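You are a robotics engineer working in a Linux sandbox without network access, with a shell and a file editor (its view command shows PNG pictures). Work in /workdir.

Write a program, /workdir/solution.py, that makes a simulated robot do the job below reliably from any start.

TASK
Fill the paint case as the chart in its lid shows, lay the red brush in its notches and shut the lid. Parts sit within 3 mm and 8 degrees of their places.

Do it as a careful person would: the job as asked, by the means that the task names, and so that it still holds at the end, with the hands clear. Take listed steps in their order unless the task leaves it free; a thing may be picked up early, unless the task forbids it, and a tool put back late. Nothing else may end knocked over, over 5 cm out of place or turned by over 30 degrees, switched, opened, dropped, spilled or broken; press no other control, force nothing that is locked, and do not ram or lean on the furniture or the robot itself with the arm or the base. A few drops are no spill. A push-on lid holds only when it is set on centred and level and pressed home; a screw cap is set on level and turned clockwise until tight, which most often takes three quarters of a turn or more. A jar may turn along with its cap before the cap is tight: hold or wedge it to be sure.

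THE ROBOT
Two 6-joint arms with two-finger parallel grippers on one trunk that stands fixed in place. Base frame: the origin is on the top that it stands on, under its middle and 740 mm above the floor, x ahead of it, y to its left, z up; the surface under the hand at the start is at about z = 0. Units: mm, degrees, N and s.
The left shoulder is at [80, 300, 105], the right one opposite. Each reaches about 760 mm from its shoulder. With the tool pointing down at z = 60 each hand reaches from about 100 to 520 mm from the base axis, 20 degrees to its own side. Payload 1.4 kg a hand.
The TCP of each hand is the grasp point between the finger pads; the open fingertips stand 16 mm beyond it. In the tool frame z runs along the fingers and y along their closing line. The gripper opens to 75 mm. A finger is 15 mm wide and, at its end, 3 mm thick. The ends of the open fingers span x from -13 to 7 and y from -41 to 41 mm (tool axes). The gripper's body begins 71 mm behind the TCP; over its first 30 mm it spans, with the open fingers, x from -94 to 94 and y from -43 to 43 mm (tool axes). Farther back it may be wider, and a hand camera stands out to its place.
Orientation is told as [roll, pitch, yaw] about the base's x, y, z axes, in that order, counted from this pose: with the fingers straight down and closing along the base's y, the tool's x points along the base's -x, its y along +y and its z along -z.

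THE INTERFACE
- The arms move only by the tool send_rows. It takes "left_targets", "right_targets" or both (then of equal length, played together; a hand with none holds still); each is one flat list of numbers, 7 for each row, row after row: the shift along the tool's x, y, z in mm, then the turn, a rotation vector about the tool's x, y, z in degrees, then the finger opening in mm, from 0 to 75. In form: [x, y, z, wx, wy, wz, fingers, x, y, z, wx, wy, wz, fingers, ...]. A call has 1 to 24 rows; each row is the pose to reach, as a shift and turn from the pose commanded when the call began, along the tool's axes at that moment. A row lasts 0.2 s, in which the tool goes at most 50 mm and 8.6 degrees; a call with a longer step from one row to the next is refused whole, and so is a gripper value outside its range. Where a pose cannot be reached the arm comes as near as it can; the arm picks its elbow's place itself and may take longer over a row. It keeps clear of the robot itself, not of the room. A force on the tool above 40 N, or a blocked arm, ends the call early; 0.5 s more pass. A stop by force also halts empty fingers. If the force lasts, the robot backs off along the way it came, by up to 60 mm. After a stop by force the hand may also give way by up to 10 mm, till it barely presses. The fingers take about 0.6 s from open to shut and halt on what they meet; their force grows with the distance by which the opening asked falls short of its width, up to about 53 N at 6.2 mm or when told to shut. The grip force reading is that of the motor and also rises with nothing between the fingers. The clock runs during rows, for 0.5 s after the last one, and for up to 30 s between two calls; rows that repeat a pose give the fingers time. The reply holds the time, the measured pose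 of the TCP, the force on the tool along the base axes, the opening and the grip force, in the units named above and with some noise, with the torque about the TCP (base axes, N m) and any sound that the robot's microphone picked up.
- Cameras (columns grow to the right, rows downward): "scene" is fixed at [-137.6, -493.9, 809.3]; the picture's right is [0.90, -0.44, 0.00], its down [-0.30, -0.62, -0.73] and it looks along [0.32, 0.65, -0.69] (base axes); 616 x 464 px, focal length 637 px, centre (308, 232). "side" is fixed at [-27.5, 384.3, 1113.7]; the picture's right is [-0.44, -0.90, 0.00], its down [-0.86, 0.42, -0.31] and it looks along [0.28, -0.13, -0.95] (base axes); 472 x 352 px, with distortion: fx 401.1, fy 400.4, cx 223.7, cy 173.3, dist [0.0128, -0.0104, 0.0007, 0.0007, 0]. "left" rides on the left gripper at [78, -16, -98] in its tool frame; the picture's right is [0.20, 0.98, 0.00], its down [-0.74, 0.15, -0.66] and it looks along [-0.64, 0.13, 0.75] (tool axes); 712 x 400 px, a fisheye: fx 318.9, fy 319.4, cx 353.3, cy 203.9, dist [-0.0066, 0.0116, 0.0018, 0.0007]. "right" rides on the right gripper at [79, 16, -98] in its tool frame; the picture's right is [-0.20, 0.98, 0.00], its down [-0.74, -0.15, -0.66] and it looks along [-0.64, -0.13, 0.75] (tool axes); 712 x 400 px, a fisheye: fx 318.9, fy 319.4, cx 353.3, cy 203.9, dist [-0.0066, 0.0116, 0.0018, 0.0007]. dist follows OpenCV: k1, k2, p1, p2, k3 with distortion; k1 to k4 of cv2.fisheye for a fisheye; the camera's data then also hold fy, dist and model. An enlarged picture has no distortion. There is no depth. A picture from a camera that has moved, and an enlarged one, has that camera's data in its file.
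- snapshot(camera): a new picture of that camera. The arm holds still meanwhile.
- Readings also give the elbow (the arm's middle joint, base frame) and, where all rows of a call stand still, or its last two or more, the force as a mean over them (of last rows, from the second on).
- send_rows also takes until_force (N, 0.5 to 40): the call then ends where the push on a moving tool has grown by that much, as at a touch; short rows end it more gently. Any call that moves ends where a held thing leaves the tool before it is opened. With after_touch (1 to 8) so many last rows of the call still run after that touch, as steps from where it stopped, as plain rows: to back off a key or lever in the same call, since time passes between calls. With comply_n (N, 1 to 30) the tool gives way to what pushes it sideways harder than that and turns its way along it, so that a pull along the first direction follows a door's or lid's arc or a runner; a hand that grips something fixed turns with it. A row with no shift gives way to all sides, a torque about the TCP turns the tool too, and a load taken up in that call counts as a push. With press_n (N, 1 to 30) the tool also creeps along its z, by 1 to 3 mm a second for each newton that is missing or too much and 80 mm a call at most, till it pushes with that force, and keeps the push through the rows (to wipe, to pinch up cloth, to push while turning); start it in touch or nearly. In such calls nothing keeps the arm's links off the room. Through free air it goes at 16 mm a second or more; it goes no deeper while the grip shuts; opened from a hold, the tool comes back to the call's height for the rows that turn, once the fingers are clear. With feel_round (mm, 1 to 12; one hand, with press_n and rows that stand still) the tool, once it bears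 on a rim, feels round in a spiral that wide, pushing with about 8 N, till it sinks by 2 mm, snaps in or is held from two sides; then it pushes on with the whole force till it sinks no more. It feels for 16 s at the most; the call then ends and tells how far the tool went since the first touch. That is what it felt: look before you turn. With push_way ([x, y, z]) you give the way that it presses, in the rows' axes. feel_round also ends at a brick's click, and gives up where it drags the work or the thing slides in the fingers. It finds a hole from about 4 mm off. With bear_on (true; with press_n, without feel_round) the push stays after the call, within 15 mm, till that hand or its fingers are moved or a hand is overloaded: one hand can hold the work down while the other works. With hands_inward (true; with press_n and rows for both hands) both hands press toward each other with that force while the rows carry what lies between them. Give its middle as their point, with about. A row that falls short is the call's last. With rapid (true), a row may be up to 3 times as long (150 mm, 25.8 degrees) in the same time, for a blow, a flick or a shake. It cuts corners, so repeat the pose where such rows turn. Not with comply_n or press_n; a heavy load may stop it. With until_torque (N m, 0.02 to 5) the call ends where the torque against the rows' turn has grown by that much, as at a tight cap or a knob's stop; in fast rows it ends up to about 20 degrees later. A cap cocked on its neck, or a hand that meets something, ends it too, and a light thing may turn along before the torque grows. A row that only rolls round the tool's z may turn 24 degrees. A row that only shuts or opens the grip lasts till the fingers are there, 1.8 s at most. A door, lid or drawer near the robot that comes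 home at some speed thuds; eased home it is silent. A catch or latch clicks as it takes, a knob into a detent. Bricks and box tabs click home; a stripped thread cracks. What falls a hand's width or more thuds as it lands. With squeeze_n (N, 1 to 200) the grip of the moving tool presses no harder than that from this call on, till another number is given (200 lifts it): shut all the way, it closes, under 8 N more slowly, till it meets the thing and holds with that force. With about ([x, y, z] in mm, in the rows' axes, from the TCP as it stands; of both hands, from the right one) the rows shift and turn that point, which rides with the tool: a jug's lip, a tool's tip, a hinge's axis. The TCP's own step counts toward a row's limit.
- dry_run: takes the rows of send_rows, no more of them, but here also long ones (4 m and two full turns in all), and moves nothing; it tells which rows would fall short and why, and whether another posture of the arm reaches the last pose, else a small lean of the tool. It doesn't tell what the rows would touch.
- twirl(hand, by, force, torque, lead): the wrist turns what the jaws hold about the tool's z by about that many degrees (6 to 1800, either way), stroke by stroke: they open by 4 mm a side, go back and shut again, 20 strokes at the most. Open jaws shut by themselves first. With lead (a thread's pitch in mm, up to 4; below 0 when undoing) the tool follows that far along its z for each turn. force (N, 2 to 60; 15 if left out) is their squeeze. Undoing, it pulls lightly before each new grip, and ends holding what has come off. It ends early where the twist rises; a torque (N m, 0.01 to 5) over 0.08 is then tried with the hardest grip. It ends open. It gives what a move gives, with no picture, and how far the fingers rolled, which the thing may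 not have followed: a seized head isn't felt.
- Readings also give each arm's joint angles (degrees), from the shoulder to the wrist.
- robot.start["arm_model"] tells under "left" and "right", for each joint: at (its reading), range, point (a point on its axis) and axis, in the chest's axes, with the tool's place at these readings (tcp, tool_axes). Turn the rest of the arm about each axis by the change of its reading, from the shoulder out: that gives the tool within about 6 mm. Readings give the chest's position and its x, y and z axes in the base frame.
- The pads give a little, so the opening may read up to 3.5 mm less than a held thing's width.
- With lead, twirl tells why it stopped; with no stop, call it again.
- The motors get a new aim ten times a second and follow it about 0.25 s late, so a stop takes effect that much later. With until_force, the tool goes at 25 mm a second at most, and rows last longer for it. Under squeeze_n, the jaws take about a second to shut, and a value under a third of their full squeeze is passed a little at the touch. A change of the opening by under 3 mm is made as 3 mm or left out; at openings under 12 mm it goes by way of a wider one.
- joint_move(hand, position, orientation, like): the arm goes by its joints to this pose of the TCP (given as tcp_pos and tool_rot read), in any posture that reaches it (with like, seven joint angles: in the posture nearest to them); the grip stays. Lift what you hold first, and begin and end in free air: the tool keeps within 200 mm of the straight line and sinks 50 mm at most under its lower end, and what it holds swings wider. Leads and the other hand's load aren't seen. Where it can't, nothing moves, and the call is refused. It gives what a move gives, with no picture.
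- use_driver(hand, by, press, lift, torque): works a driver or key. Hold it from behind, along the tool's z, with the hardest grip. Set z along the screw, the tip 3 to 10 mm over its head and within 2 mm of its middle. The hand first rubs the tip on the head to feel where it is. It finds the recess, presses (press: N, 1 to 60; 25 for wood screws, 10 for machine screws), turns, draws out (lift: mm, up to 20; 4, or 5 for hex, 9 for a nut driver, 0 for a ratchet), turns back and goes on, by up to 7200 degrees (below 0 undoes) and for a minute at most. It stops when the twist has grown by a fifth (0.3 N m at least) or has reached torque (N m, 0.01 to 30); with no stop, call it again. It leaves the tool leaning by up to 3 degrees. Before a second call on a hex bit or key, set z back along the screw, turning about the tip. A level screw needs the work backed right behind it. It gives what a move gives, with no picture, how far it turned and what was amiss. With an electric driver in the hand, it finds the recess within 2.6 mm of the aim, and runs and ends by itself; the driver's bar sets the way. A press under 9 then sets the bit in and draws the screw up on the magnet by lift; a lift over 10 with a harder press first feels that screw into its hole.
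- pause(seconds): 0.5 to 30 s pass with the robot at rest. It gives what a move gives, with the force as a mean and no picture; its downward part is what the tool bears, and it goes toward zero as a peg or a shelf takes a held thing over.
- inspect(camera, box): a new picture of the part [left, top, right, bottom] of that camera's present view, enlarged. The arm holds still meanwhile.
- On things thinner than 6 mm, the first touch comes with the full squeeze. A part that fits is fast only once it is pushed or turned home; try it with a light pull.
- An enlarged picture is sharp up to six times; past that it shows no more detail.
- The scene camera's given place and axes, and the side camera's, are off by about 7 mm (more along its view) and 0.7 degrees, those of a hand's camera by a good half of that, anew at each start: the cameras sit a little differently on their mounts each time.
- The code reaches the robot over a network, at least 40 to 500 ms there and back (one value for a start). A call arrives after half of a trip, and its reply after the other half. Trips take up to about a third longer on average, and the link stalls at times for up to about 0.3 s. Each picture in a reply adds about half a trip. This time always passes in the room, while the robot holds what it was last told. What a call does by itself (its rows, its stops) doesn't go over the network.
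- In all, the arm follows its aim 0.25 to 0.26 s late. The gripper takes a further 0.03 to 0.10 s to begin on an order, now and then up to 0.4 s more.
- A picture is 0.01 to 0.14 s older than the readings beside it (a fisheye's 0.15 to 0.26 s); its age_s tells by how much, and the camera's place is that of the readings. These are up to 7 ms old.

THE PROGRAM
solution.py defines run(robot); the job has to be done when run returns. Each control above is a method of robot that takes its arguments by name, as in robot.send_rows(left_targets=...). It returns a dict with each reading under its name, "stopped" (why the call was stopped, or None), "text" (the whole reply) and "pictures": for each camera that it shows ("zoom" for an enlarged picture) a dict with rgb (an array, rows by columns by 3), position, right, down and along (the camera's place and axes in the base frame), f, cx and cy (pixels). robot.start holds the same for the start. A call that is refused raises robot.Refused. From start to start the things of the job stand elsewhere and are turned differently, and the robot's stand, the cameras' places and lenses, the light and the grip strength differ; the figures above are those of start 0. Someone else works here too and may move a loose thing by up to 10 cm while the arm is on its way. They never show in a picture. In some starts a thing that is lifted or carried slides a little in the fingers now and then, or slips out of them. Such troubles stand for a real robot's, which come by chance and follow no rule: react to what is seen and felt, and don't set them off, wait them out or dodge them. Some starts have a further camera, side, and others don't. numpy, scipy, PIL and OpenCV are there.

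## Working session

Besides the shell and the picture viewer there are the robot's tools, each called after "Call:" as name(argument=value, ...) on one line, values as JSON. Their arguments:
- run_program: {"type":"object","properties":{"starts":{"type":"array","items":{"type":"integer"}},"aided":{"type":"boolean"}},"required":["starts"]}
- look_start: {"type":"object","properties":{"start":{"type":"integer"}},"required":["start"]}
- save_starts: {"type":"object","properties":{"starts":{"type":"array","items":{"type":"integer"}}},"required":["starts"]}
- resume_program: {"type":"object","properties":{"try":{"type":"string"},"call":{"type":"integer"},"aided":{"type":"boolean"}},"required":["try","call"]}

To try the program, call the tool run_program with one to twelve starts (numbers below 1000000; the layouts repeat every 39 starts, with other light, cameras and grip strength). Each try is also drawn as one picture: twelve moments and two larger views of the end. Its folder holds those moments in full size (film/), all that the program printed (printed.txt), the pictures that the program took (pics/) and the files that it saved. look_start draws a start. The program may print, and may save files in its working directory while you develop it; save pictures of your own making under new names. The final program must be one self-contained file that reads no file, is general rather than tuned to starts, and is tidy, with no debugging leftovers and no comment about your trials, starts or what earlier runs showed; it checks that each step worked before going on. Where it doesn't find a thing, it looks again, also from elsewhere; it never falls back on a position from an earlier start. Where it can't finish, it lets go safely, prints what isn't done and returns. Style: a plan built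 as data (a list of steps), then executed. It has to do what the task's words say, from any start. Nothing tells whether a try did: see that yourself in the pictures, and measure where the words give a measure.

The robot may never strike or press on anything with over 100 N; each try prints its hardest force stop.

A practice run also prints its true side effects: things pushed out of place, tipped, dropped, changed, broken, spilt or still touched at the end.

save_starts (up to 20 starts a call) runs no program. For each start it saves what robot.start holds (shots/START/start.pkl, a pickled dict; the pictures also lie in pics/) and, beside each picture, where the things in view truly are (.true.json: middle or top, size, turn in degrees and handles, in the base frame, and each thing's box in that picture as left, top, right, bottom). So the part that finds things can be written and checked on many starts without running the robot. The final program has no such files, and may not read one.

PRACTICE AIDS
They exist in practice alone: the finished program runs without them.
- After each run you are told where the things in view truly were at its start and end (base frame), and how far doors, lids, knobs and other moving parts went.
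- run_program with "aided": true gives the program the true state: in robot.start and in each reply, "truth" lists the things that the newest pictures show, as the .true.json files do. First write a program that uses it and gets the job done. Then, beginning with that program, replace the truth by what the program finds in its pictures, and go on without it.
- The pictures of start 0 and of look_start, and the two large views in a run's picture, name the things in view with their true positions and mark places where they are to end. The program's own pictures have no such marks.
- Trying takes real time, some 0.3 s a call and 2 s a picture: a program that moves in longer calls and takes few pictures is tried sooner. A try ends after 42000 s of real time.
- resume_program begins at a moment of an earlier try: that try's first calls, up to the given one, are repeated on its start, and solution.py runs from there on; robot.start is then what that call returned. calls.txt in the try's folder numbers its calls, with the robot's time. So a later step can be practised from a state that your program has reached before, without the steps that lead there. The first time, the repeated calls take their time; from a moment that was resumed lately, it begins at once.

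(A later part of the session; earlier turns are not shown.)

```bash
cd /workdir; cat src/10_geometry.py; sed -n 1,120p src/30_picture.py
```

```text
import itertools
from contextlib import suppress
from dataclasses import dataclass, field
from functools import cache, cached_property, partial

import cv2
import numpy as np
from scipy import ndimage
from scipy.optimize import least_squares, linear_sum_assignment
from scipy.spatial.transform import Rotation

# ---------------------------------------------------------------------------
# Frames
# ---------------------------------------------------------------------------

TOOL_DOWN = np.diag([-1.0, 1.0, -1.0])
HERE, HALF_TURN = np.eye(4), np.diag([-1.0, -1.0, 1.0, 1.0])


def rot(axis, degrees):
    """Rotation matrices about a base axis (0, 1, 2); degrees may be an array."""
    a = np.radians(np.asarray(degrees, float))
    i, j = (axis + 1) % 3, (axis + 2) % 3
    m = np.zeros(a.shape + (3, 3))
    m[..., axis, axis] = 1
    m[..., i, i] = m[..., j, j] = np.cos(a)
    m[..., j, i] = np.sin(a)
    m[..., i, j] = -np.sin(a)
    return m


def frame(r=np.eye(3), p=(0, 0, 0)):
    r, p = np.asarray(r, float), np.asarray(p, float)
    t = np.zeros(np.broadcast_shapes(r.shape[:-2], p.shape[:-1]) + (4, 4))
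    t[..., :3, :3], t[..., :3, 3], t[..., 3, 3] = r, p, 1
    return t


def shift(x=0.0, y=0.0, z=0.0):
    return frame(p=(x, y, z))


def flat(x, y, yaw, z=0.0):
    return frame(rot(2, yaw), (x, y, z))


def inv(t):
    r = np.swapaxes(t[..., :3, :3], -1, -2)
    return frame(r, -(r @ t[..., :3, 3:])[..., 0])


def apply(t, points):
    return np.asarray(points, float) @ np.swapaxes(t[..., :3, :3], -1, -2) + (
        t[:3, 3] if t.ndim == 2 else t[..., None, :3, 3])


def to_vector(t):
    """Shift (mm) and rotation vector (degrees) of a frame."""
    return np.concatenate([t[..., :3, 3], Rotation.from_matrix(t[..., :3, :3]).as_rotvec(degrees=True)], -1)


def from_vector(v):
    v = np.asarray(v, float)
    return frame(Rotation.from_rotvec(v[..., 3:], degrees=True).as_matrix(), v[..., :3])


def between(a, b, fractions):
    return a @ from_vector(np.outer(fractions, to_vector(inv(a) @ b)))


def yaw_of(t):
    return np.degrees(np.arctan2(t[..., 1, 0], t[..., 0, 0]))


def tilt_of(t):
    return np.degrees(np.arccos(np.clip(t[..., 2, 2], -1, 1)))


def level(t, z=0.0):
    return flat(t[0, 3], t[1, 3], yaw_of(t), z)


def wrap(degrees, period=360.0):
    return (degrees + period / 2) % period - period / 2


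def norm(v):
    return np.linalg.norm(v, axis=-1)


def unit(v):
    return v / np.maximum(norm(v), 1e-9)[..., None]


def line(a, b, step):
    a, b = np.asarray(a, float), np.asarray(b, float)
    return np.linspace(a, b, max(2, int(np.ceil(norm(b - a) / step)) + 1))


def loop(half_x, half_y, z, step):
    """Points round a rectangle."""
    corners = np.array([(-half_x, -half_y, z), (half_x, -half_y, z), (half_x, half_y, z), (-half_x, half_y, z)])
    sides = [line(a, b, step) for a, b in zip(corners, np.roll(corners, -1, 0))]
    return np.vstack([(side[1:] + side[:-1]) / 2 for side in sides])


def grid(*axes):
    return np.stack(np.meshgrid(*axes, indexing="ij"), -1).reshape(-1, len(axes)).astype(float)


# ---------------------------------------------------------------------------
# The things of the job (mm). The case's x runs along its hinge, its y toward it.
# ---------------------------------------------------------------------------

PAN = np.array([24.0, 36.0, 15.0])
CASE_HALF = (122.0, 80.0)
TRAY_Z, FLOOR_Z = 11.0, 6.0
TRAY = (115.0, -40.0, 73.0)
WELL_HALF = (12.5, 18.5)
PAINT_HALF, PAINT_Z, PAN_ROUND = (10.66, 16.66), (14.05, 14.5), 0.9
WELL_PITCH = 35.0
WELLS = [(WELL_PITCH * (column - 2.5), y) for y in (42.0, -14.0) for column in range(6)]
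NOTCH_X, NOTCH_Y, NOTCH_TOP = 40.0, -57.0, 18.0
HINGE = (0.0, 82.0, 12.0)
LID_LENGTH, LID_INNER, LID_OUTER, LID_OPEN = 163.0, -1.0, 18.0, 112.0
SWATCHES = np.array([(35.0 * (column - 2.5), y, 13.5) for y in (-106.0, -51.0) for column in range(6)])
BRUSH_HALF, BRUSH_RADIUS, BRUSH_END, FERRULE = 78.0, 4.5, 8.0, (30.0, 60.0)
REST_Z, LAID_Z = 18.0, 15.0
BRUSH_GOALS = shift(0, NOTCH_Y, LAID_Z)[None]
SEATS = np.array([shift(x, y, FLOOR_Z) for x, y in WELLS])
CASE_TWIN = SEATS[0] @ HALF_TURN @ inv(SEATS[-1])


PAN_MIDDLE = PAN * (0, 0, 0.5)
STANCES = np.array([shift(z=height / 2) @ frame(rot(axis, turn)) @ shift(*-PAN_MIDDLE) for axis, turn, height in (
    (0, 0, PAN[2]), (1, 180, PAN[2]), (1, 90, PAN[0]), (1, -90, PAN[0]), (0, 90, PAN[1]), (0, -90, PAN[1]))])
UPRIGHT, UPSIDE_DOWN, ON_ITS_SIDE = range(3)


def stance_of(pan):
    return int(np.argmax(STANCES[:, 2, :3] @ pan[2, :3]))


def well_goals(well):
    """A pan may sit in its well either way round."""
    return SEATS[well] @ np.array([HERE, HALF_TURN])


def lid_frame(case, angle):
    """Origin on the hinge; shut, the lid lies along -y and above z = 0."""
    return case @ frame(rot(0, -angle), HINGE)


# ---------------------------------------------------------------------------
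# The arms
# ---------------------------------------------------------------------------

SIDE = {"left": 1.0, "right": -1.0}
UPPER_ARM, FOREARM, WRIST_LINK = 264.0, (245.0, 60.0), 74.0
WRIST_IN_TOOL = np.array([-44.0, 0.0, -166.3])
FLANGE = np.array([[0.0, 0.0, 1.0], [0.0, 1.0, 0.0], [-1.0, 0.0, 0.0]])
JOINT_LOW = np.array([-140.0, -80.0, 14.0, -88.0, -88.0, -118.0])
JOINT_HIGH = np.array([140.0, 118.0, 175.0, 88.0, 88.0, 118.0])
TIP_Z, TIP_FRONT, TIP_BACK = 16.0, 6.5, -4.5


def arm_base(side):
    return np.array([60.0, 300.0 * SIDE[side], 105.0])


def joints_of(side, tool):
    """Joint angles (swing, shoulder, elbow, wrist pitch, wrist yaw, roll) for tool frames."""
    r = tool[..., :3, :3]
    w = tool[..., :3, 3] + r @ WRIST_IN_TOOL - arm_base(side)
    swing = np.degrees(np.arctan2(w[..., 1], w[..., 0]))
    m = rot(2, -swing) @ r @ FLANGE.T
    yaw = np.degrees(np.arcsin(np.clip(m[..., 1, 0], -1, 1)))
    pitch = np.degrees(np.arctan2(-m[..., 2, 0], m[..., 0, 0]))
    m = rot(2, -yaw) @ rot(1, -pitch) @ m
    roll = np.degrees(np.arctan2(m[..., 2, 1], m[..., 1, 1]))
    out = np.hypot(w[..., 0], w[..., 1]) - 20 - WRIST_LINK * np.cos(np.radians(pitch))
    up = w[..., 2] + WRIST_LINK * np.sin(np.radians(pitch))
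    span = np.hypot(out, up)
    cosine = (UPPER_ARM ** 2 + span ** 2 - np.hypot(*FOREARM) ** 2) / (2 * UPPER_ARM * span)
    shoulder = np.arctan2(out, up) - np.arccos(np.clip(cosine, -1, 1))
    fore = np.degrees(np.arctan2(UPPER_ARM * np.cos(shoulder) - up, out - UPPER_ARM * np.sin(shoulder))
                      + np.arctan2(FOREARM[1], FOREARM[0]))
    shoulder = np.degrees(shoulder)
    elbow = fore - shoulder + 90 - 300 * np.maximum(cosine - 1, 0)
    return np.stack([swing, shoulder, elbow, pitch - fore, yaw, roll], -1)


def links_of(side, q):
    """Frames of the upper arm, the forearm, the wrist and the tool."""
    upper = frame(rot(2, q[..., 0]), arm_base(side)) @ frame(rot(1, q[..., 1]), (20, 0, 0))
    fore = upper @ frame(rot(1, q[..., 2] - 90), (0, 0, UPPER_ARM))
    wrist = fore @ frame(rot(1, q[..., 3]), (FOREARM[0], 0, FOREARM[1]))
    tool = wrist @ frame(rot(2, q[..., 4]) @ rot(0, q[..., 5]) @ FLANGE, (WRIST_LINK, 0, 0))
    return upper, fore, wrist, tool @ shift(*-WRIST_IN_TOOL)


def joint_room(q):
    """Degrees to the nearest limit. A stretched arm sways, so the last of the elbow's range counts for a third."""
    above = q - JOINT_LOW
    above[..., 2] = np.maximum(above[..., 2] - 18, above[..., 2] / 3)
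    return np.minimum(above, JOINT_HIGH - q).min(-1)


def balls(points, radius):
    points = np.asarray(points, float).reshape(-1, 3)
    return np.column_stack([points, np.full(len(points), float(radius))])


LINK_BALLS = (
    balls(line((0, 0, 90), (0, 0, UPPER_ARM), 45), 44),
    np.vstack([balls((0, 0, 40), 50), balls(line((50, 0, 60), (200, 0, 60), 40), 38),
               balls((FOREARM[0], 0, FOREARM[1]), 50)]),
    np.vstack([balls([(45, 0, 0), (74, 0, 0)], 40), balls([(72, 0, 50), (72, 0, 78)], 43)]),
)
# A finger's sections: z, its front and back x, and its thickness there.
FINGER = np.array([(15.5, 6.8, -5, 2.2), (6, 7, -12.5, 4), (-4, 7, -20.5, 6), (-15, 7.5, -30, 8.5), (-27, 11, -50, 14),
                   (-37, 13, -72, 18), (-45, 14, -96, 22), (-58, 15, -96, 26), (-70, 15, -96, 26)], float)
FINGER_POINTS = np.vstack([line((front, y, z), (back, y, z), 6 if z > 0 else 22)
                           for z, front, back, thick in FINGER for y in ((0, thick) if z > -20 else (thick,))])


def hand_balls(side, opening):
    fingers = [(FINGER_POINTS + (0, opening / 2, 0)) * (1, s, 1) for s in (1, -1)]
    camera = np.array([86.0, -17.0 * SIDE[side], -106.0])
    return np.vstack([
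        balls(fingers, 0),
        balls(grid((-82, -44, -6), (-32, 0, 32), (-68,)), 15),
        balls((-84, 0, -88), 20),
        balls(line((-44, 0, -85), (-44, 0, -160), 25), 32),
        balls(line((0, camera[1] / 3, -108), camera, 18), 9),
        balls(camera, 21),
    ])


def arm_balls(side, q, opening, load=None):
    """Centres and radii of balls that enclose the arm; load is more balls in the tool frame."""
    hand = hand_balls(side, opening)
    parts = LINK_BALLS + (hand if load is None else np.vstack([hand, load]),)
    centres = [apply(t, part[:, :3]) for t, part in zip(links_of(side, q), parts)]
    return np.concatenate(centres, -2), np.concatenate([part[:, 3] for part in parts])


# ---------------------------------------------------------------------------
# Obstacles
# ---------------------------------------------------------------------------

@dataclass
class Box:
    pose: np.ndarray
    half: np.ndarray
    pad: float = 0.0

    @property
    def top(self):
        return self.pose[2, 3] + np.abs(self.pose[2, :3]) @ self.half + self.pad

    def distance(self, points):
        d = np.abs(apply(inv(self.pose), points)) - self.half
        return norm(np.maximum(d, 0)) + np.minimum(d.max(-1), 0) - self.pad

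    def blocks(self, points, eye):
        """Whether the box stands between the points and the eye."""
        start, end = apply(inv(self.pose), points), apply(inv(self.pose), eye)
        way = np.where(np.abs(end - start) < 1e-9, 1e-9, end - start)
        reach = (self.half + self.pad) * np.sign(way)
        enters, leaves = ((-reach - start) / way).max(-1), ((reach - start) / way).min(-1)
        return (enters < leaves) & (leaves > 0) & (enters < 1)

    def corners(self):
        return apply(self.pose, grid(*[(-1, 1)] * 3) * (self.half + self.pad))


@dataclass
class Rod:
    a: np.ndarray
    b: np.ndarray
    radius: float

    @property
    def top(self):
        return max(self.a[2], self.b[2]) + self.radius

    def distance(self, points):
        axis = np.subtract(self.b, self.a)
        along = np.clip((points - self.a) @ axis / (axis @ axis), 0, 1)
        return norm(points - self.a - along[..., None] * axis) - self.radius


def block(pose, low, high, pad=0.0):
    low, high = np.array(low, float), np.array(high, float)
    return Box(pose @ shift(*(low + high) / 2), (high - low) / 2, pad)


def in_sight(points, eye, boxes):
    seen = np.ones(np.shape(points)[:-1], bool)
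    for box in boxes:
        seen = seen & ~box.blocks(points, eye)
    return seen


def pan_block(pose, pad=0.0):
    return block(pose, PAN * (-0.5, -0.5, 0), PAN * (0.5, 0.5, 1), pad)


def case_blocks(case):
    (x, y), (side, front, back) = CASE_HALF, TRAY
    return [block(case, (-x, front, 0), (x, y, TRAY_Z)), block(case, (-x, -y, 0), (x, front, FLOOR_Z)),
            block(case, (-x, -y, 0), (x, -back, TRAY_Z)),
            block(case, (-x, -y, 0), (-side, y, TRAY_Z)), block(case, (side, -y, 0), (x, y, TRAY_Z))]


def notch_blocks(case):
    return [block(case, (x - 4, -73, 0), (x + 4, -40, NOTCH_TOP)) for x in (-NOTCH_X, NOTCH_X)]


def lid_blocks(case, angle):
    lid = lid_frame(case, angle)
    return [block(lid, (-CASE_HALF[0], -LID_LENGTH, LID_INNER), (CASE_HALF[0], 0, LID_OUTER)),
            block(lid, (-19, -LID_LENGTH - 13, 8), (19, -LID_LENGTH, LID_OUTER + 1))]


def brush_block(pose, pad=0.0):
    return Box(pose, np.array([BRUSH_HALF, BRUSH_RADIUS, BRUSH_RADIUS]), pad)


def rest_blocks(rest):
    return [block(rest, (-45, -20, 0), (45, 20, 5))] + [block(rest, (x - 5, -20, 0), (x + 5, 20, 20)) for x in (-40, 40)]


POLE = Rod((0, 0, 90), (-190, 0, 635), 20)
POSTS = [Rod((0, 0, -20), (0, 0, 8), 52), Rod((0, 0, 30), (0, 0, 70), 38), POLE,
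         Rod((60, 300, 0), (70, 300, 105), 46), Rod((60, -300, 0), (70, -300, 105), 46)]
FOOT_PLATES = [block(flat(60, y, 0), (-40, -102, 0), (40, 102, 6)) for y in (-300, 300)]
# The arms refuse to bring a hand nearer to their stands than this.
TRUNK = POSTS[:3] + [stand for y in (-300, 300) for stand in (
    block(flat(60, y, 0), (-23, -97, 0), (23, 97, 46), 18), Rod((60, y, 95), (60, y, 105), 70),
    Rod((60, y, 0), (60, y, 165), 50))]


# ---------------------------------------------------------------------------
# Pictures
# ---------------------------------------------------------------------------

TABLE_TINT = np.exp([-0.12, 0.0, -0.22])
GREEN, WOOD, WHITE, RED, NOT_GREEN, NOT_WHITE, NOT_RED = range(7)


def ramp(value, zero, one):
    return np.clip((value - zero) / (one - zero), 0, 1)


def tints(rgb):
    """Greenness and warmth of colours: the sum and the difference of log(G/B) and log(G/R)."""
    r, g, b = np.moveaxis(np.log(rgb + 3), -1, 0)
    return 2 * g - r - b, r - b


def table_gain(rgb, fallback):
    """Channel gains that give the table top its known tint, which takes the camera's colour cast out."""
    pixels = cv2.blur(rgb, (3, 3))[::4, ::4].reshape(-1, 3)
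    green, warm = tints(pixels)
    table = (np.abs(green - 0.33) < 0.07) & (np.abs(warm - 0.1) < 0.22) & (pixels[:, 1] > 50)
    if table.mean() < 0.1:
        return fallback
    return (TABLE_TINT / np.median(pixels[table] / pixels[table, 1:2], 0)).astype(np.float32)


class Picture:
    """An image with its lens.

    pose is the camera's frame (x right, y down, z along the view), good to slack (mm) and skew (radians).
    """

    def __init__(self, data, gain=np.ones(3, np.float32)):
        self.slack, self.skew = 0.0, np.radians(1.0)
        rgb = np.asarray(data["rgb"], np.float32)
        self.gain = table_gain(rgb, gain)
        self.rgb = rgb * self.gain
        self.size = np.array(self.rgb.shape[1::-1])
        self.focal = np.array([data["f"], data.get("fy", data["f"])], float)
        self.centre = np.array([data["cx"], data["cy"]], float) - 0.5
        self.model, self.dist = data.get("model"), data.get("dist")
        axes = np.column_stack([data["right"], data["down"], data["along"]])
        self.pose = frame(Rotation.from_matrix(axes).as_matrix(), data["position"])
        self.hidden = np.zeros(self.rgb.shape[:2], np.uint8)

    @cached_property
    def kinds(self):
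        """For each pixel, from 0 to 1: how much it looks like each of the kinds GREEN to NOT_RED."""
        rgb = cv2.GaussianBlur(self.rgb, (0, 0), 0.8)
        green, warm = tints(rgb)
        table = ramp(np.abs(green - 0.34), 0.17, 0.1) * ramp(np.abs(warm - 0.1), 0.36, 0.24)
        wood = ramp(warm, 0.42, 0.6) * ramp(warm, 2.0, 1.6) * ramp(green, -0.35, -0.2) * ramp(green, 0.6, 0.4)
        white = ramp(np.abs(green), 0.22, 0.14) * ramp(np.abs(warm - 0.12), 0.5, 0.35) * ramp(rgb[..., 1], 50, 75)
        red = ramp(green, -0.4, -0.7) * ramp(warm, 0.5, 0.8)
        return np.stack([table, wood, white, red, 1 - table, 1 - white, 1 - red])

    def project(self, points):
        """Pixels of points given in the camera's frame; points behind it land far outside."""
        depth = points[..., 2:]
        xy = points[..., :2] / np.maximum(depth, 1e-3)
        if self.model == "fisheye":
            r = norm(xy)[..., None] + 1e-9
            a = np.arctan(r)
            xy = xy / r * a * (1 + sum(k * a ** (2 * n + 2) for n, k in enumerate(self.dist)))
            depth = np.where(a < 1.13, depth, -1)
        elif self.model == "radial":
            r = np.minimum(norm(xy)[..., None], 1.0)
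            xy = xy * (1 + self.dist[0] * r ** 2 + self.dist[1] * r ** 4)
        return np.where(depth > 1, np.clip(xy * self.focal + self.centre, -2e4, 2e4), -2e4)

    def pixels(self, points):
        return self.project(apply(inv(self.pose), points))

    def rays(self, pixels):
        """Directions in the camera's frame."""
        xy = (np.asarray(pixels, float) - self.centre) / self.focal
        if self.model == "fisheye":
            r = norm(xy)[..., None] + 1e-9
            a = r
            for _ in range(4):
                a = r / (1 + sum(k * a ** (2 * n + 2) for n, k in enumerate(self.dist)))
            xy = xy / r * np.tan(np.minimum(a, 1.5))
        return np.concatenate([xy, np.ones(xy.shape[:-1] + (1,))], -1)

    def on_plane(self, pixels, z):
        d = self.rays(pixels) @ self.pose[:3, :3].T
        return self.pose[:3, 3] + d * ((z - self.pose[2, 3]) / np.minimum(d[..., 2:], -1e-3))

    def at_height(self, pose, z):
        """The level frame at this height of a thing that looks as if it were at the pose."""
        way = self.pose[:3, 3] - pose[:3, 3]
        return level(shift(*way * (z - pose[2, 3]) / way[2]) @ pose, z)

    def shows(self, pixels, border=2):
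        inside = ((pixels >= border) & (pixels < self.size - 1 - border)).all(-1)
        at = np.where(inside[..., None], pixels, 0).astype(int)
        return inside & (self.hidden[at[..., 1], at[..., 0]] == 0)

    def sample(self, pixels, image=None):
        image = self.rgb if image is None else image
        at = np.asarray(pixels, np.float32).reshape(-1, 2)
        padded = np.zeros((len(at) // 1024 * 1024 + 1024, 2), np.float32)
        padded[:len(at)] = at
        values = cv2.remap(image, padded.reshape(-1, 1024, 2), None, cv2.INTER_LINEAR, borderMode=cv2.BORDER_REPLICATE)
        return values.reshape((-1,) + image.shape[2:])[:len(at)].reshape(np.shape(pixels)[:-1] + image.shape[2:])

    def hide(self, points, grow=0):
        """Mark what a convex body covers as hidden; its points are given in the camera's frame."""
        pixels = self.project(points[points[:, 2] > 12])
        pixels = pixels[(np.abs(pixels) < 1.9e4).all(1)]
        if len(pixels) > 2:
            hull = cv2.convexHull(np.round(pixels).astype(np.int32))
            cv2.fillConvexPoly(self.hidden, hull, 1)
            if grow:
                cv2.polylines(self.hidden, [hull], True, 1, 2 * int(np.ceil(grow)))
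```

```bash
cd /workdir; cat src/50_arm.py src/55_scene.py
```

```text
# ---------------------------------------------------------------------------
# Driving one arm
# ---------------------------------------------------------------------------

class Setback(Exception):
    """A step did not go as planned; it may be tried again after a fresh look."""


class Moved(Setback):
    """Something is not where it was, and the plan for it has to be made anew."""

    def __init__(self, what):
        super().__init__(f"{what} was not where it had been")


class Blocked(Setback):
    """No clear way was found."""


class Awkward(Setback):
    """A part is held in a way that does not serve, and has to be put down and taken anew."""


RIGHT_MOUNT = from_vector([78.5, 16.2, -97.8, -29.5, -36.28, 96.85])
MOUNT = {"right": RIGHT_MOUNT, "left": np.diag([1, -1, 1, 1.0]) @ RIGHT_MOUNT @ np.diag([-1, 1, 1, 1.0])}
OPEN = 75.0


def finger_hulls(opening):
    """Convex pieces of the gripper, in the tool frame."""
    hulls = [np.array([(x, s * (opening / 2 + y), z) for z, front, back, thick in pair
                       for x in (front, back) for y in (0, thick)])
             for s in (1, -1) for pair in zip(FINGER, FINGER[1:])]
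    return hulls + [grid((-96, 15), (-62, 62), (-56, -75))]


def offset_by(side, tools, offsets):
    return links_of(side, joints_of(side, tools) + offsets)[3]


class Reckoning:
    """A Kalman filter for both arms' joint offsets and for the case's x, y and yaw, which tie the two together."""

    SLOTS = {"left": slice(0, 6), "right": slice(6, 12)}
    SPREAD = np.r_[np.tile((2.0, 1.3, 1.3, 2.3, 2.0, 2.0), 2), 0, 0, 0]
    DRIFT, UNKNOWN = np.r_[np.zeros(12), 0.7, 0.7, 0.2], np.r_[np.zeros(12), 300, 300, 60]
    NOISE = np.array([1.8, 1.8, 0.7, 0.25, 0.25, 0.3])

    def __init__(self):
        self.state, self.covariance = np.zeros(15), np.diag(self.SPREAD ** 2 + self.UNKNOWN ** 2)
        self.sighted = set()

    @property
    def case(self):
        return flat(*self.state[12:])

    def learn(self, side, read, in_tool, fit_covariance, is_case):
        """Take in a thing that lies flat on the table, as a hand at the reading saw it."""
        slot, rows = self.SLOTS[side], slice(0, 6) if is_case else slice(2, 5)
        seen = offset_by(side, read, self.state[slot]) @ in_tool

        def faults(state):
            meant = frame(rot(2, state[..., 14]), state[..., 12:] * (1, 1, 0)) if is_case else level(seen)
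            return to_vector(inv(meant) @ offset_by(side, read, state[..., slot]) @ in_tool)[..., rows]

        def update(state, covariance, limit):
            fault = faults(state)
            slopes = (faults(state + 0.1 * np.eye(15)) - fault).T / 0.1
            spread = slopes @ covariance @ slopes.T + (9 * fit_covariance + np.diag(self.NOISE ** 2))[rows, rows]
            if fault @ np.linalg.solve(spread, fault) > limit:
                return False
            gain = covariance @ slopes.T @ np.linalg.inv(spread)
            self.state, self.covariance = state - gain @ fault, covariance - gain @ slopes @ covariance
            return True

        wander = self.DRIFT.copy()
        wander[slot] = 0.05 * self.SPREAD[slot]
        covariance = self.covariance + np.diag(wander ** 2)
        if not is_case:
            update(self.state, covariance, 60)
        elif not (self.sighted and update(self.state, covariance, 30)):
            # The case has been moved, perhaps a while ago, so what it has taught is doubted again.
            self.sighted.clear()
            update(np.r_[self.state[:12], seen[:2, 3], yaw_of(seen)],
                   covariance + np.diag((0.3 * self.SPREAD) ** 2 + self.UNKNOWN ** 2), 60)
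        self.sighted |= {side} if is_case else set()


class Arm:
    """Poses given to and taken from an arm are true ones: the readings, corrected by learned joint offsets."""

    def __init__(self, robot, side, reckoning):
        self.robot, self.side, self.reckoning = robot, side, reckoning
        self.gain, self.mount, self.mount_known = np.ones(3, np.float32), MOUNT[side], False
        self.take_readings(robot.start)
        self.sent, self.opening = self.read, min(self.width, OPEN)
        self.load, self.at_lid, self.spoilt = None, None, []
        self.lens = self.adopt(robot.start["pictures"][side])

    def take_readings(self, reply):
        roll, pitch, yaw = reply[self.side + "_tool_rot"]
        self.read = frame(rot(2, yaw) @ rot(1, pitch) @ rot(0, roll) @ TOOL_DOWN, reply[self.side + "_tcp_pos"])
        self.width = reply[self.side + "_width"]

    @property
    def offsets(self):
        return self.reckoning.state[Reckoning.SLOTS[self.side]]

    @property
    def tool(self):
        return offset_by(self.side, self.read, self.offsets)

    @property
    def aim(self):
        return offset_by(self.side, self.sent, self.offsets)

    def shadow(self):
        """The strip of table under the arm."""
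        base = arm_base(self.side)
        x, y = self.tool[:2, 3] - base[:2]
        return block(flat(*base[:2], np.degrees(np.arctan2(y, x))), (-90, -70, 0), (np.hypot(x, y), 70, 1))

    def hide_load(self, picture, pad):
        picture.hide(apply(inv(self.mount), self.load.part.block(self.load.held, pad).corners()), 1)

    def load_balls(self):
        return None if self.load is None else self.load.balls()

    def balls(self, tool=None):
        return arm_balls(self.side, joints_of(self.side, self.tool if tool is None else tool), self.width,
                         self.load_balls())

    def move(self, tools=None, opening=None, pace=1.0, rest=1, **options):
        """Pass through the tool frames; pace 1 is 10 mm or 2 degrees a row. opening may be given for each frame."""
        opening = np.clip(self.opening if opening is None else opening, 0, OPEN)
        rows, openings = [self.sent], np.atleast_1d(opening)
        if tools is not None:
            corners = np.concatenate([[self.sent], offset_by(self.side, np.reshape(tools, (-1, 4, 4)), -self.offsets)])
            legs = to_vector(inv(corners[:-1]) @ corners[1:])
            times = np.r_[0, np.cumsum(np.maximum(norm(legs[:, :3]) / 10, norm(legs[:, 3:]) / 2) / pace + 1e-6)]
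            places = np.interp(np.linspace(0, times[-1], int(times[-1]) + 2)[1:], times, np.arange(len(times)))
            leg = np.minimum(places.astype(int), len(legs) - 1)
            rows = list(corners[leg] @ from_vector(legs[leg] * (places - leg)[:, None]))
            openings = np.interp(places, np.arange(1, len(times)), np.broadcast_to(opening, len(legs)))
        self.play(rows + rows[-1:] * rest, np.r_[openings, [openings[-1]] * rest], **options)

    def play(self, rows, openings, **options):
        """Send poses, in the arm's own reckoning, one to a row."""
        for first in range(0, len(rows), 24):
            part, self.opening = np.array(rows[first:first + 24]), openings[first:first + 24][-1]
            targets = np.column_stack([to_vector(inv(self.sent) @ part), openings[first:first + 24]])
            reply = self.robot.send_rows(**{self.side + "_targets": targets.ravel().tolist()}, **options)
            self.take_readings(reply)
            lag = to_vector(inv(self.read) @ part[-1])
            astray = norm(lag[:3]) > 25 or norm(lag[3:]) > 8
            self.sent = self.read if reply["stopped"] or astray else part[-1]
            if reply["stopped"] or astray:
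                raise Setback(reply["stopped"] or f"the {self.side} arm fell short of its aim")
            if self.load and self.width < self.load.width - 4:
                raise Setback(f"the {self.load.part.NAME} left the {self.side} hand")

    def settle(self, tool, way=(0, 0, -6.0)):
        """Arrive along the way with every joint turning, so that play and friction are taken up alike each time."""
        end = joints_of(self.side, tool)
        lead = joints_of(self.side, shift(*np.negative(way)) @ tool) - end
        lead = np.where(np.abs(lead) < 0.02, 1, np.sign(lead)) * np.maximum(np.abs(lead), (0.8, 0.6, 0.6, 1.1, 1.1, 1.1))
        start = links_of(self.side, end + lead)[3]
        count = int(max(norm(start[:3, 3] - self.aim[:3, 3]) / 15, norm(to_vector(inv(self.aim) @ start)[3:]) / 4)) + 1
        tools = [*between(self.aim, start, np.arange(1, count + 1) / count),
                 *links_of(self.side, end + np.outer((1, 0.65, 0.3, 0, 0), lead))[3]]
        self.play(list(offset_by(self.side, np.array(tools), -self.offsets)), np.full(len(tools), self.opening))

    def follow(self, tools, openings, stride):
        """Go along tool frames, so many at a time, making up for how far the arm has sagged or trailed so far."""
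        for first in range(0, len(tools), stride):
            lag = np.clip(self.aim[:3, 3] - self.tool[:3, 3], -12, 12)
            self.move(shift(*lag) @ np.array(tools[first:first + stride]), openings[first:first + stride], pace=0.7)

    def lower(self, point, height, up):
        """Sink, by the readings, till a point in the tool's frame is down at a height along up, or is held up."""
        left, sag = np.inf, (self.aim - self.tool)[:3, 3] @ up
        for _ in range(3):
            before, left = left, apply(self.tool, point) @ up - height
            if left < 0.7 or before > 5 and before - left < 0.4 * min(before, 8.0):
                break
            self.move(shift(*-min(left, 8.0) * up) @ self.aim, pace=0.3)
        pressed = sag - (self.aim - self.tool)[:3, 3] @ up
        if pressed > 7:
            self.move(shift(*(pressed - 4) * up) @ self.aim, pace=0.3)

    def look(self, at, half_width):
        """An enlarged picture from the hand's camera round a point. Near the fisheye's rim only a small one is sharp."""
        self.lens.pose = self.tool @ self.mount
        middle = self.lens.pixels(np.array([at]))[0]
        half = np.minimum(np.clip(0.8 * (345 - abs(middle - self.lens.centre)[0]), 90, half_width), self.lens.size / 2)
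        middle = np.clip(middle, half, self.lens.size - half)
        box = np.round(np.r_[middle - half, middle + half]).astype(int).tolist()
        return self.adopt(self.robot.inspect(camera=self.side, box=box)["pictures"]["zoom"])

    def glance(self):
        return self.adopt(self.robot.snapshot(camera=self.side)["pictures"][self.side])

    def adopt(self, data):
        picture = Picture(data, self.gain)
        self.gain = picture.gain
        if not self.mount_known:
            self.find_mount(picture)
        self.place(picture)
        for hull in finger_hulls(self.width):
            picture.hide(apply(inv(self.mount), hull), picture.focal[0] * (0.002 if self.mount_known else 0.04))
        return picture

    def place(self, picture):
        """Give a picture the camera's present pose, and how far that may be off."""
        picture.pose, slot = self.tool @ self.mount, Reckoning.SLOTS[self.side]
        nudged = offset_by(self.side, self.read, self.offsets + 0.1 * np.eye(6)) @ self.mount
        slopes = to_vector(inv(picture.pose) @ nudged).T / 0.1
        spread = np.sqrt(np.diag(slopes @ self.reckoning.covariance[slot, slot] @ slopes.T))
        picture.slack, picture.skew = 0.6 * norm(spread[:3]), np.radians(0.8 + 0.35 * norm(spread[3:]))

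    def find_mount(self, picture):
        """Find where the camera really sits on the hand from how it sees the open fingers."""
        if self.width < 55:
            return
        picture.pose = MOUNT[self.side]
        reaches = np.array((14, 9, 6, 4, 3, 2, 2)) * max(1, picture.focal[0] / 450)
        fits = [fit_edges(picture, shift(*picture.pose[:3, :3] @ seed), lambda eye: finger_edges(self.width), reaches,
                          (4, 4, 4, 0.4, 0.4, 0.4), HERE) for seed in grid((-3, 3), (0,), (-5, 5))]
        best = max(fits, key=lambda fit: fit.found)
        if best.share > 0.78 and best.shown > 60:
            self.mount, self.mount_known = inv(best.pose) @ picture.pose, True

    def learn(self, picture, fit, is_case):
        """Refine the joint offsets from a thing that lies flat on the table; moves picture and fit along."""
        in_tool = inv(self.tool) @ fit.pose
        self.reckoning.learn(self.side, self.read, in_tool, fit.covariance, is_case)
        self.place(picture)
        fit.pose = self.tool @ in_tool


# ---------------------------------------------------------------------------
# What is known of the things
# ---------------------------------------------------------------------------

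UNLIKE, BOUNCE = 6.5, 220.0


class Scene:
    """The things on the table, kept up to date from each wide picture."""

    def __init__(self, trodden):
        self.table, self.trodden = Table(), trodden
        self.case, self.case_doubt, self.lid, self.seen_shut = None, np.inf, LID_OPEN, False
        self.swatches, self.way_round_known = [[] for _ in WELLS], 0.0
        self.pans, self.filled, self.fallen, self.missed = [], {}, None, None
        self.brush, self.rest, self.brush_height, self.brush_laid = None, None, REST_Z, False

    def lid_blocks(self):
        return [] if self.case is None else lid_blocks(self.case, self.lid)

    def lying(self):
        """The loose parts that no hand holds."""
        return [part for part in self.pans + [self.brush] if part and part.pose is not None]

    def in_case(self, pose):
        return self.case is not None and (np.abs(apply(inv(self.case), pose[:3, 3])[:2]) < CASE_HALF).all()

    def low_blocks(self, without=None):
        boxes = [part.block(part.pose) for part in self.lying() if part is not without]
        if self.case is not None:
            boxes += case_blocks(self.case) + notch_blocks(self.case)
            boxes += [pan_block(self.case @ SEATS[k]) for k in self.filled]
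        return boxes + ([] if self.rest is None else rest_blocks(self.rest))

    def obstacles(self, without=None):
        """Till it is known where and which way round the case is, its lid may stand anywhere."""
        lid = self.lid_blocks() if self.way_round_known > 0.1 else [block(HERE, (170, -900, 0), (900, 900, 175))]
        return self.low_blocks(without) + lid + [self.table]

    def complete(self):
        return self.brush and len(self.assignment()) + len(self.filled) == len(WELLS)

    def take_in(self, picture, arm=None):
        """Bring everything up to date from a wide picture. Gives the case's fit in it, or None."""
        case = self.track_case(picture, arm)
        self.track_pans(picture, arm)
        self.track_brush(picture)
        self.table.add(picture, self.lid_blocks())
        self.update_table()
        return case

    def update_table(self):
        lid = [] if self.case is None else lid_blocks(self.case, LID_OPEN)[:1]
        self.table.update(self.low_blocks() + lid + self.trodden + FOOT_PLATES)

    def track_case(self, picture, arm):
        """Find the case in a picture, near where it was if that is known. Gives the fit or None."""
        if self.case is None:
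            self.table.add(picture, [])
            places = Table.CELLS[::2, ::2][cv2.erode(np.uint8(~self.table.bare), disc(11))[::2, ::2] > 0]
            places = places[picture.shows(picture.pixels(places)) & (picture.sharpness(places) > 0.42)]
            places = places[(norm(places - (350, 0, 0)) < 420) & (places[:, 0] > 130)]
            guesses = level_frames(places, range(0, 360, 6))
            fit = find_case(picture, guesses, FINE_STAGES, self.filled, self.lid) if len(places) else None
        elif self.lid == 0:
            fit = find_shut_case(picture, self.case)
            self.seen_shut |= fit is not None
            if fit is None and find_case(picture, self.case[None], NEAR_STAGES, self.filled, LID_OPEN):
                self.lid = LID_OPEN
            return fit
        else:
            fit = self.refind_case(picture)
        if fit is None:
            return None
        if self.way_round_known < 0.5:
            fit = self.right_way_round(picture, fit)
        if arm:
            arm.learn(picture, fit, is_case=True)
        doubt = picture.doubt(fit.pose[:3, 3])
        trust, slack = (8, 1.5 * doubt) if arm else (0, 25 + doubt)
        if self.case is None or doubt < self.case_doubt + trust or norm(fit.pose[:2, 3] - self.case[:2, 3]) > slack:
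            self.place_case(arm.reckoning.case if arm else fit.pose, doubt)
        for k, readings in enumerate(self.swatches if self.lid == LID_OPEN else []):
            colour = swatch_colour(picture, fit.pose, k)
            if colour is not None:
                readings.append((picture.sharpness(fit.pose[:3, 3]), colour))
        return fit

    def right_way_round(self, picture, fit):
        """The wells look alike from both sides. Of a fit and its turned twin, give the one that all pictures favour."""
        twin = find_case(picture, (fit.pose @ CASE_TWIN)[None], NEAR_STAGES, self.filled, self.lid)
        own, rival = fit.merit, max(twin.merit if twin else 0, 0.6 * fit.merit)
        self.way_round_known += (own - rival) / max(own + rival, 500)
        if self.way_round_known >= 0:
            return fit
        self.swatches, self.way_round_known, self.case_doubt = [[] for _ in WELLS], -self.way_round_known, np.inf
        return twin

    def place_case(self, pose, doubt):
        """Parts that lie in the case go along with it; no pan can stand on the table there."""
        case = level(pose)
        for part in self.lying():
            if self.in_case(part.pose):
                part.pose = case @ inv(self.case) @ part.pose
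        self.case, self.case_doubt = case, doubt
        self.pans = [pan for pan in self.pans if not (pan.stands and self.in_case(pan.pose))]

    def take_up(self, part):
        part.pose = None
        self.brush_height = BRUSH_RADIUS if part is self.brush else self.brush_height

    def seat(self, pan, well):
        self.pans = [loose for loose in self.pans if loose is not pan]
        self.filled[well], self.missed = pan, None if self.missed is pan else self.missed

    def unseat(self, well, pose):
        """Count a well's pan as loose again; pose is in the case's frame."""
        self.pans.append(self.filled.pop(well))
        self.pans[-1].pose, self.pans[-1].doubt = self.case @ pose, 15.0

    def lose(self, part, pose):
        """Count a part as fallen near this pose, so that it is looked for."""
        self.pans = [pan for pan in self.pans if pan is not part]
        self.brush = None if part is self.brush else self.brush
        self.fallen, part.pose = part, pose
        self.table.unseen[norm(Table.CELLS[..., :2] - pose[:2, 3]) < 90] = 1.0

    def near_fall(self, point):
        return isinstance(self.fallen, Pan) and norm(point[:2] - self.fallen.pose[:2, 3]) < BOUNCE

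    def track_fallen_pan(self, picture, least):
        """Take the fallen pan back if the picture shows it with so high a rating."""
        known = [pan.pose for pan in self.pans if pan.pose is not None] + list(self.case @ SEATS[list(self.filled)])
        middles = apply(np.reshape(known, (-1, 4, 4)), [PAN_MIDDLE]).reshape(-1, 3)
        eye, pan = picture.pose[:3, 3], self.fallen

        def support(point):
            if self.near_fall(point) and in_sight(point, eye, self.lid_blocks()):
                return TRAY_Z if self.in_case(shift(*point)) else 0.0
            return None

        for rating, fit in find_fallen_pans(picture, support, pan.colour):
            pose = self.brought_to_rest(fit.pose, eye)
            dbg('fallen? %.2f' % rating, short(fit.pose), short(pose)) if rating > least - 0.1 else None  #D
            if rating > least and pose is not None and (norm(middles - apply(pose, PAN_MIDDLE)) > 13).all() and (
                    not self.is_a_well(pose)):
                self.fallen, pan.pose, pan.doubt = None, pose, 15.0
                self.pans.append(pan)
                return

    def is_a_well(self, pose):
        """An empty well looks much like a pan that lies upside down."""
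        off = inv(self.case @ SEATS) @ pose
        return (stance_of(pose) == UPSIDE_DOWN and abs(wrap(yaw_of(off[0]), 180)) < 6
                and norm(off[:, :2, 3]).min() < 12)

    def brought_to_rest(self, pose, eye):
        """A pan's frame, moved along the line of sight to where it lies on something; None if that is far off."""
        poses = frame(p=np.arange(-14, 23)[:, None] * unit(pose[:3, 3] - eye)) @ pose
        points = apply(poses, grid(*np.linspace(-0.4, 0.4, 5) * PAN[:, None]) + PAN_MIDDLE)
        boxes = case_blocks(self.case) + notch_blocks(self.case) + ([] if self.rest is None else rest_blocks(self.rest))
        boxes += [pan_block(self.case @ SEATS[k]) for k in self.filled]
        sunk = np.min([points[..., 2]] + [box.distance(points) for box in boxes], (0, 2)) < 1.5
        pose = poses[sunk.argmax()]
        if sunk[0] or not sunk.any():
            return None
        lying = Pan.on_table(pose)
        clear = min(box.distance(apply(lying, Pan.BALLS[:, :3])).min() for box in boxes) > 2
        return lying if clear else pose

    def refind_case(self, picture):
        tray = apply(self.case, grid(np.linspace(-110, 110, 7), (-60, -14, 42), (TRAY_Z,)))
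        if (picture.shows(picture.pixels(tray)) & in_sight(tray, picture.pose[:3, 3], self.lid_blocks())).sum() < 4:
            return None
        near = find_case(picture, self.case[None], NEAR_STAGES, self.filled, self.lid)
        if near and near.share > 0.78:
            return near
        far = find_case(picture, self.case @ moves(120, 7, 30, 5), FINE_STAGES, self.filled, self.lid)
        return best_fit((near, far))

    def track_pans(self, picture, arm):
        """Merge the pans in a picture with the known ones; forget those in whose place it shows bare table."""
        places = Table.CELLS[40:-20, 30:-30].reshape(-1, 3)
        taken = [] if self.case is None else [block(self.case, (*np.negative(CASE_HALF), 0), (*CASE_HALF, 1), 8)]
        for box in taken + [pan_block(pan.pose, 14) for pan in self.pans if pan.pose is not None and not pan.stands]:
            places = places[box.distance(places) > 0]
        sightings, now = [], max((pan.seen for pan in self.pans), default=0) + 1
        for fit in find_pans(picture, places):
            colour, doubt = pan_colour(picture, fit.pose), picture.doubt(fit.pose[:3, 3])
            if colour is not None and doubt < 45 and not self.in_case(fit.pose):
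                sightings.append(Pan(level(fit.pose), doubt, [(picture.sharpness(fit.pose[:3, 3]), colour)], now))
        lying = [pan for pan in self.pans if pan.stands]
        costs = np.array([[norm(new.pose[:2, 3] - old.pose[:2, 3]) / (12 + new.doubt + old.doubt)
                           + colour_gap(new.colour, old.colour) / 5 for old in lying] for new in sightings])
        costs = np.minimum(costs.reshape(len(sightings), len(lying)), 1.4)
        pairs = [(sightings[i], lying[j]) for i, j in zip(*linear_sum_assignment(costs)) if costs[i, j] < 1.4]
        for new, old in pairs:
            old.readings, old.seen = old.readings + new.readings, now
            if new.doubt < old.doubt + 3 or norm(new.pose[:2, 3] - old.pose[:2, 3]) > 5 + new.doubt + old.doubt:
                old.pose, old.doubt = new.pose, new.doubt
        met = [pan for pair in pairs for pan in pair]
        self.pans = [pan for pan in self.pans if pan in met or pan not in lying or not self.gone(picture, pan)]
        self.pans += [pan for pan in sightings if pan not in met and not self.near_fall(pan.pose[:3, 3])]

    @staticmethod
    def gone(picture, part):
        """Whether the picture shows bare table all over where a part should be."""
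        place = part.pose[:3, 3] * (1, 1, 0)
        reach = 1 + picture.doubt(place) / 2
        pixels = picture.pixels(place + grid((-reach, 0, reach), (-reach, 0, reach), (8,)))
        return (picture.sharpness(place) > 0.6 and picture.shows(pixels, 12).all()
                and picture.sample(pixels, picture.kinds[GREEN]).mean() > 0.85)

    def track_brush(self, picture):
        """The brush is taken to lie on its rest till a hand has had it. In the case it shows well only from close by."""
        known = self.brush
        if self.brush_laid or known and known.pose is None:
            return
        fit = find_brush(picture, self.brush_height)
        if fit is None or not self.in_case(fit.pose) and green_beside(picture, fit.pose) < 0.15:
            self.brush = None if known and self.gone(picture, known) else known
            return
        if known and self.in_case(known.pose) and self.in_case(fit.pose):
            return
        pose = picture.at_height(fit.pose, LAID_Z if self.in_case(fit.pose) else self.brush_height)
        doubt = picture.doubt(pose[:3, 3])
        whole = picture.shows(picture.pixels(apply(pose, [(x, 0, 0) for x in (-BRUSH_HALF, *FERRULE)]))).all()
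        if known is None or norm(pose[:2, 3] - known.pose[:2, 3]) > (15 + 2 * doubt if whole else 70) or (
                whole and doubt < known.doubt + 3):
            self.brush, self.fallen = known or Brush(pose, doubt), None if isinstance(self.fallen, Brush) else self.fallen
            self.brush.pose, self.brush.doubt = pose, doubt
            self.rest = level(pose) if pose[2, 3] == REST_Z else self.rest

    def assignment(self):
        """For each empty well whose colour has been found, the pan; of two alike, the one seen last."""
        wells = [k for k, readings in enumerate(self.swatches) if readings]
        if not wells or not self.pans:
            return {}
        chart = np.array([best_colour(self.swatches[k], 1.0) for k in wells])
        gaps = np.array([pan.unlike(chart) for pan in self.pans])
        fitting = (gaps < np.minimum(gaps.min(1, keepdims=True) + 2, UNLIKE)) & [k not in self.filled for k in wells]
        ages = np.array([[np.mean([pan.seen < mate.seen for mate in self.pans])] for pan in self.pans])
        pairs = zip(*linear_sum_assignment(np.where(fitting, gaps ** 2 + 12 * ages, UNLIKE ** 2 + 12)))
        return {wells[j]: self.pans[i] for i, j in pairs if fitting[i, j]}

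    def hiding_places(self):
        """Points on the table where something may still lie unseen, each with how likely that is."""
        weight = self.table.unseen * ~self.table.under(self.low_blocks() + FOOT_PLATES, 10)
        weight = cv2.erode(weight, disc(2))[::4, ::4]
        places = Table.CELLS[::4, ::4] + (0, 0, 8)
        middle = (330, 0, 0) if self.case is None else self.case[:3, 3]
        weight = weight * ramp(norm(places - middle), 620, 380)
        weight *= ramp(np.minimum(*(norm(places - arm_base(side)) for side in SIDE)), 760, 640)
        weight *= np.where(self.table.at(self.table.to_edge, places) > 0, 1.0, 0.15)
        return places[weight > 0.01], weight[weight > 0.01]
```

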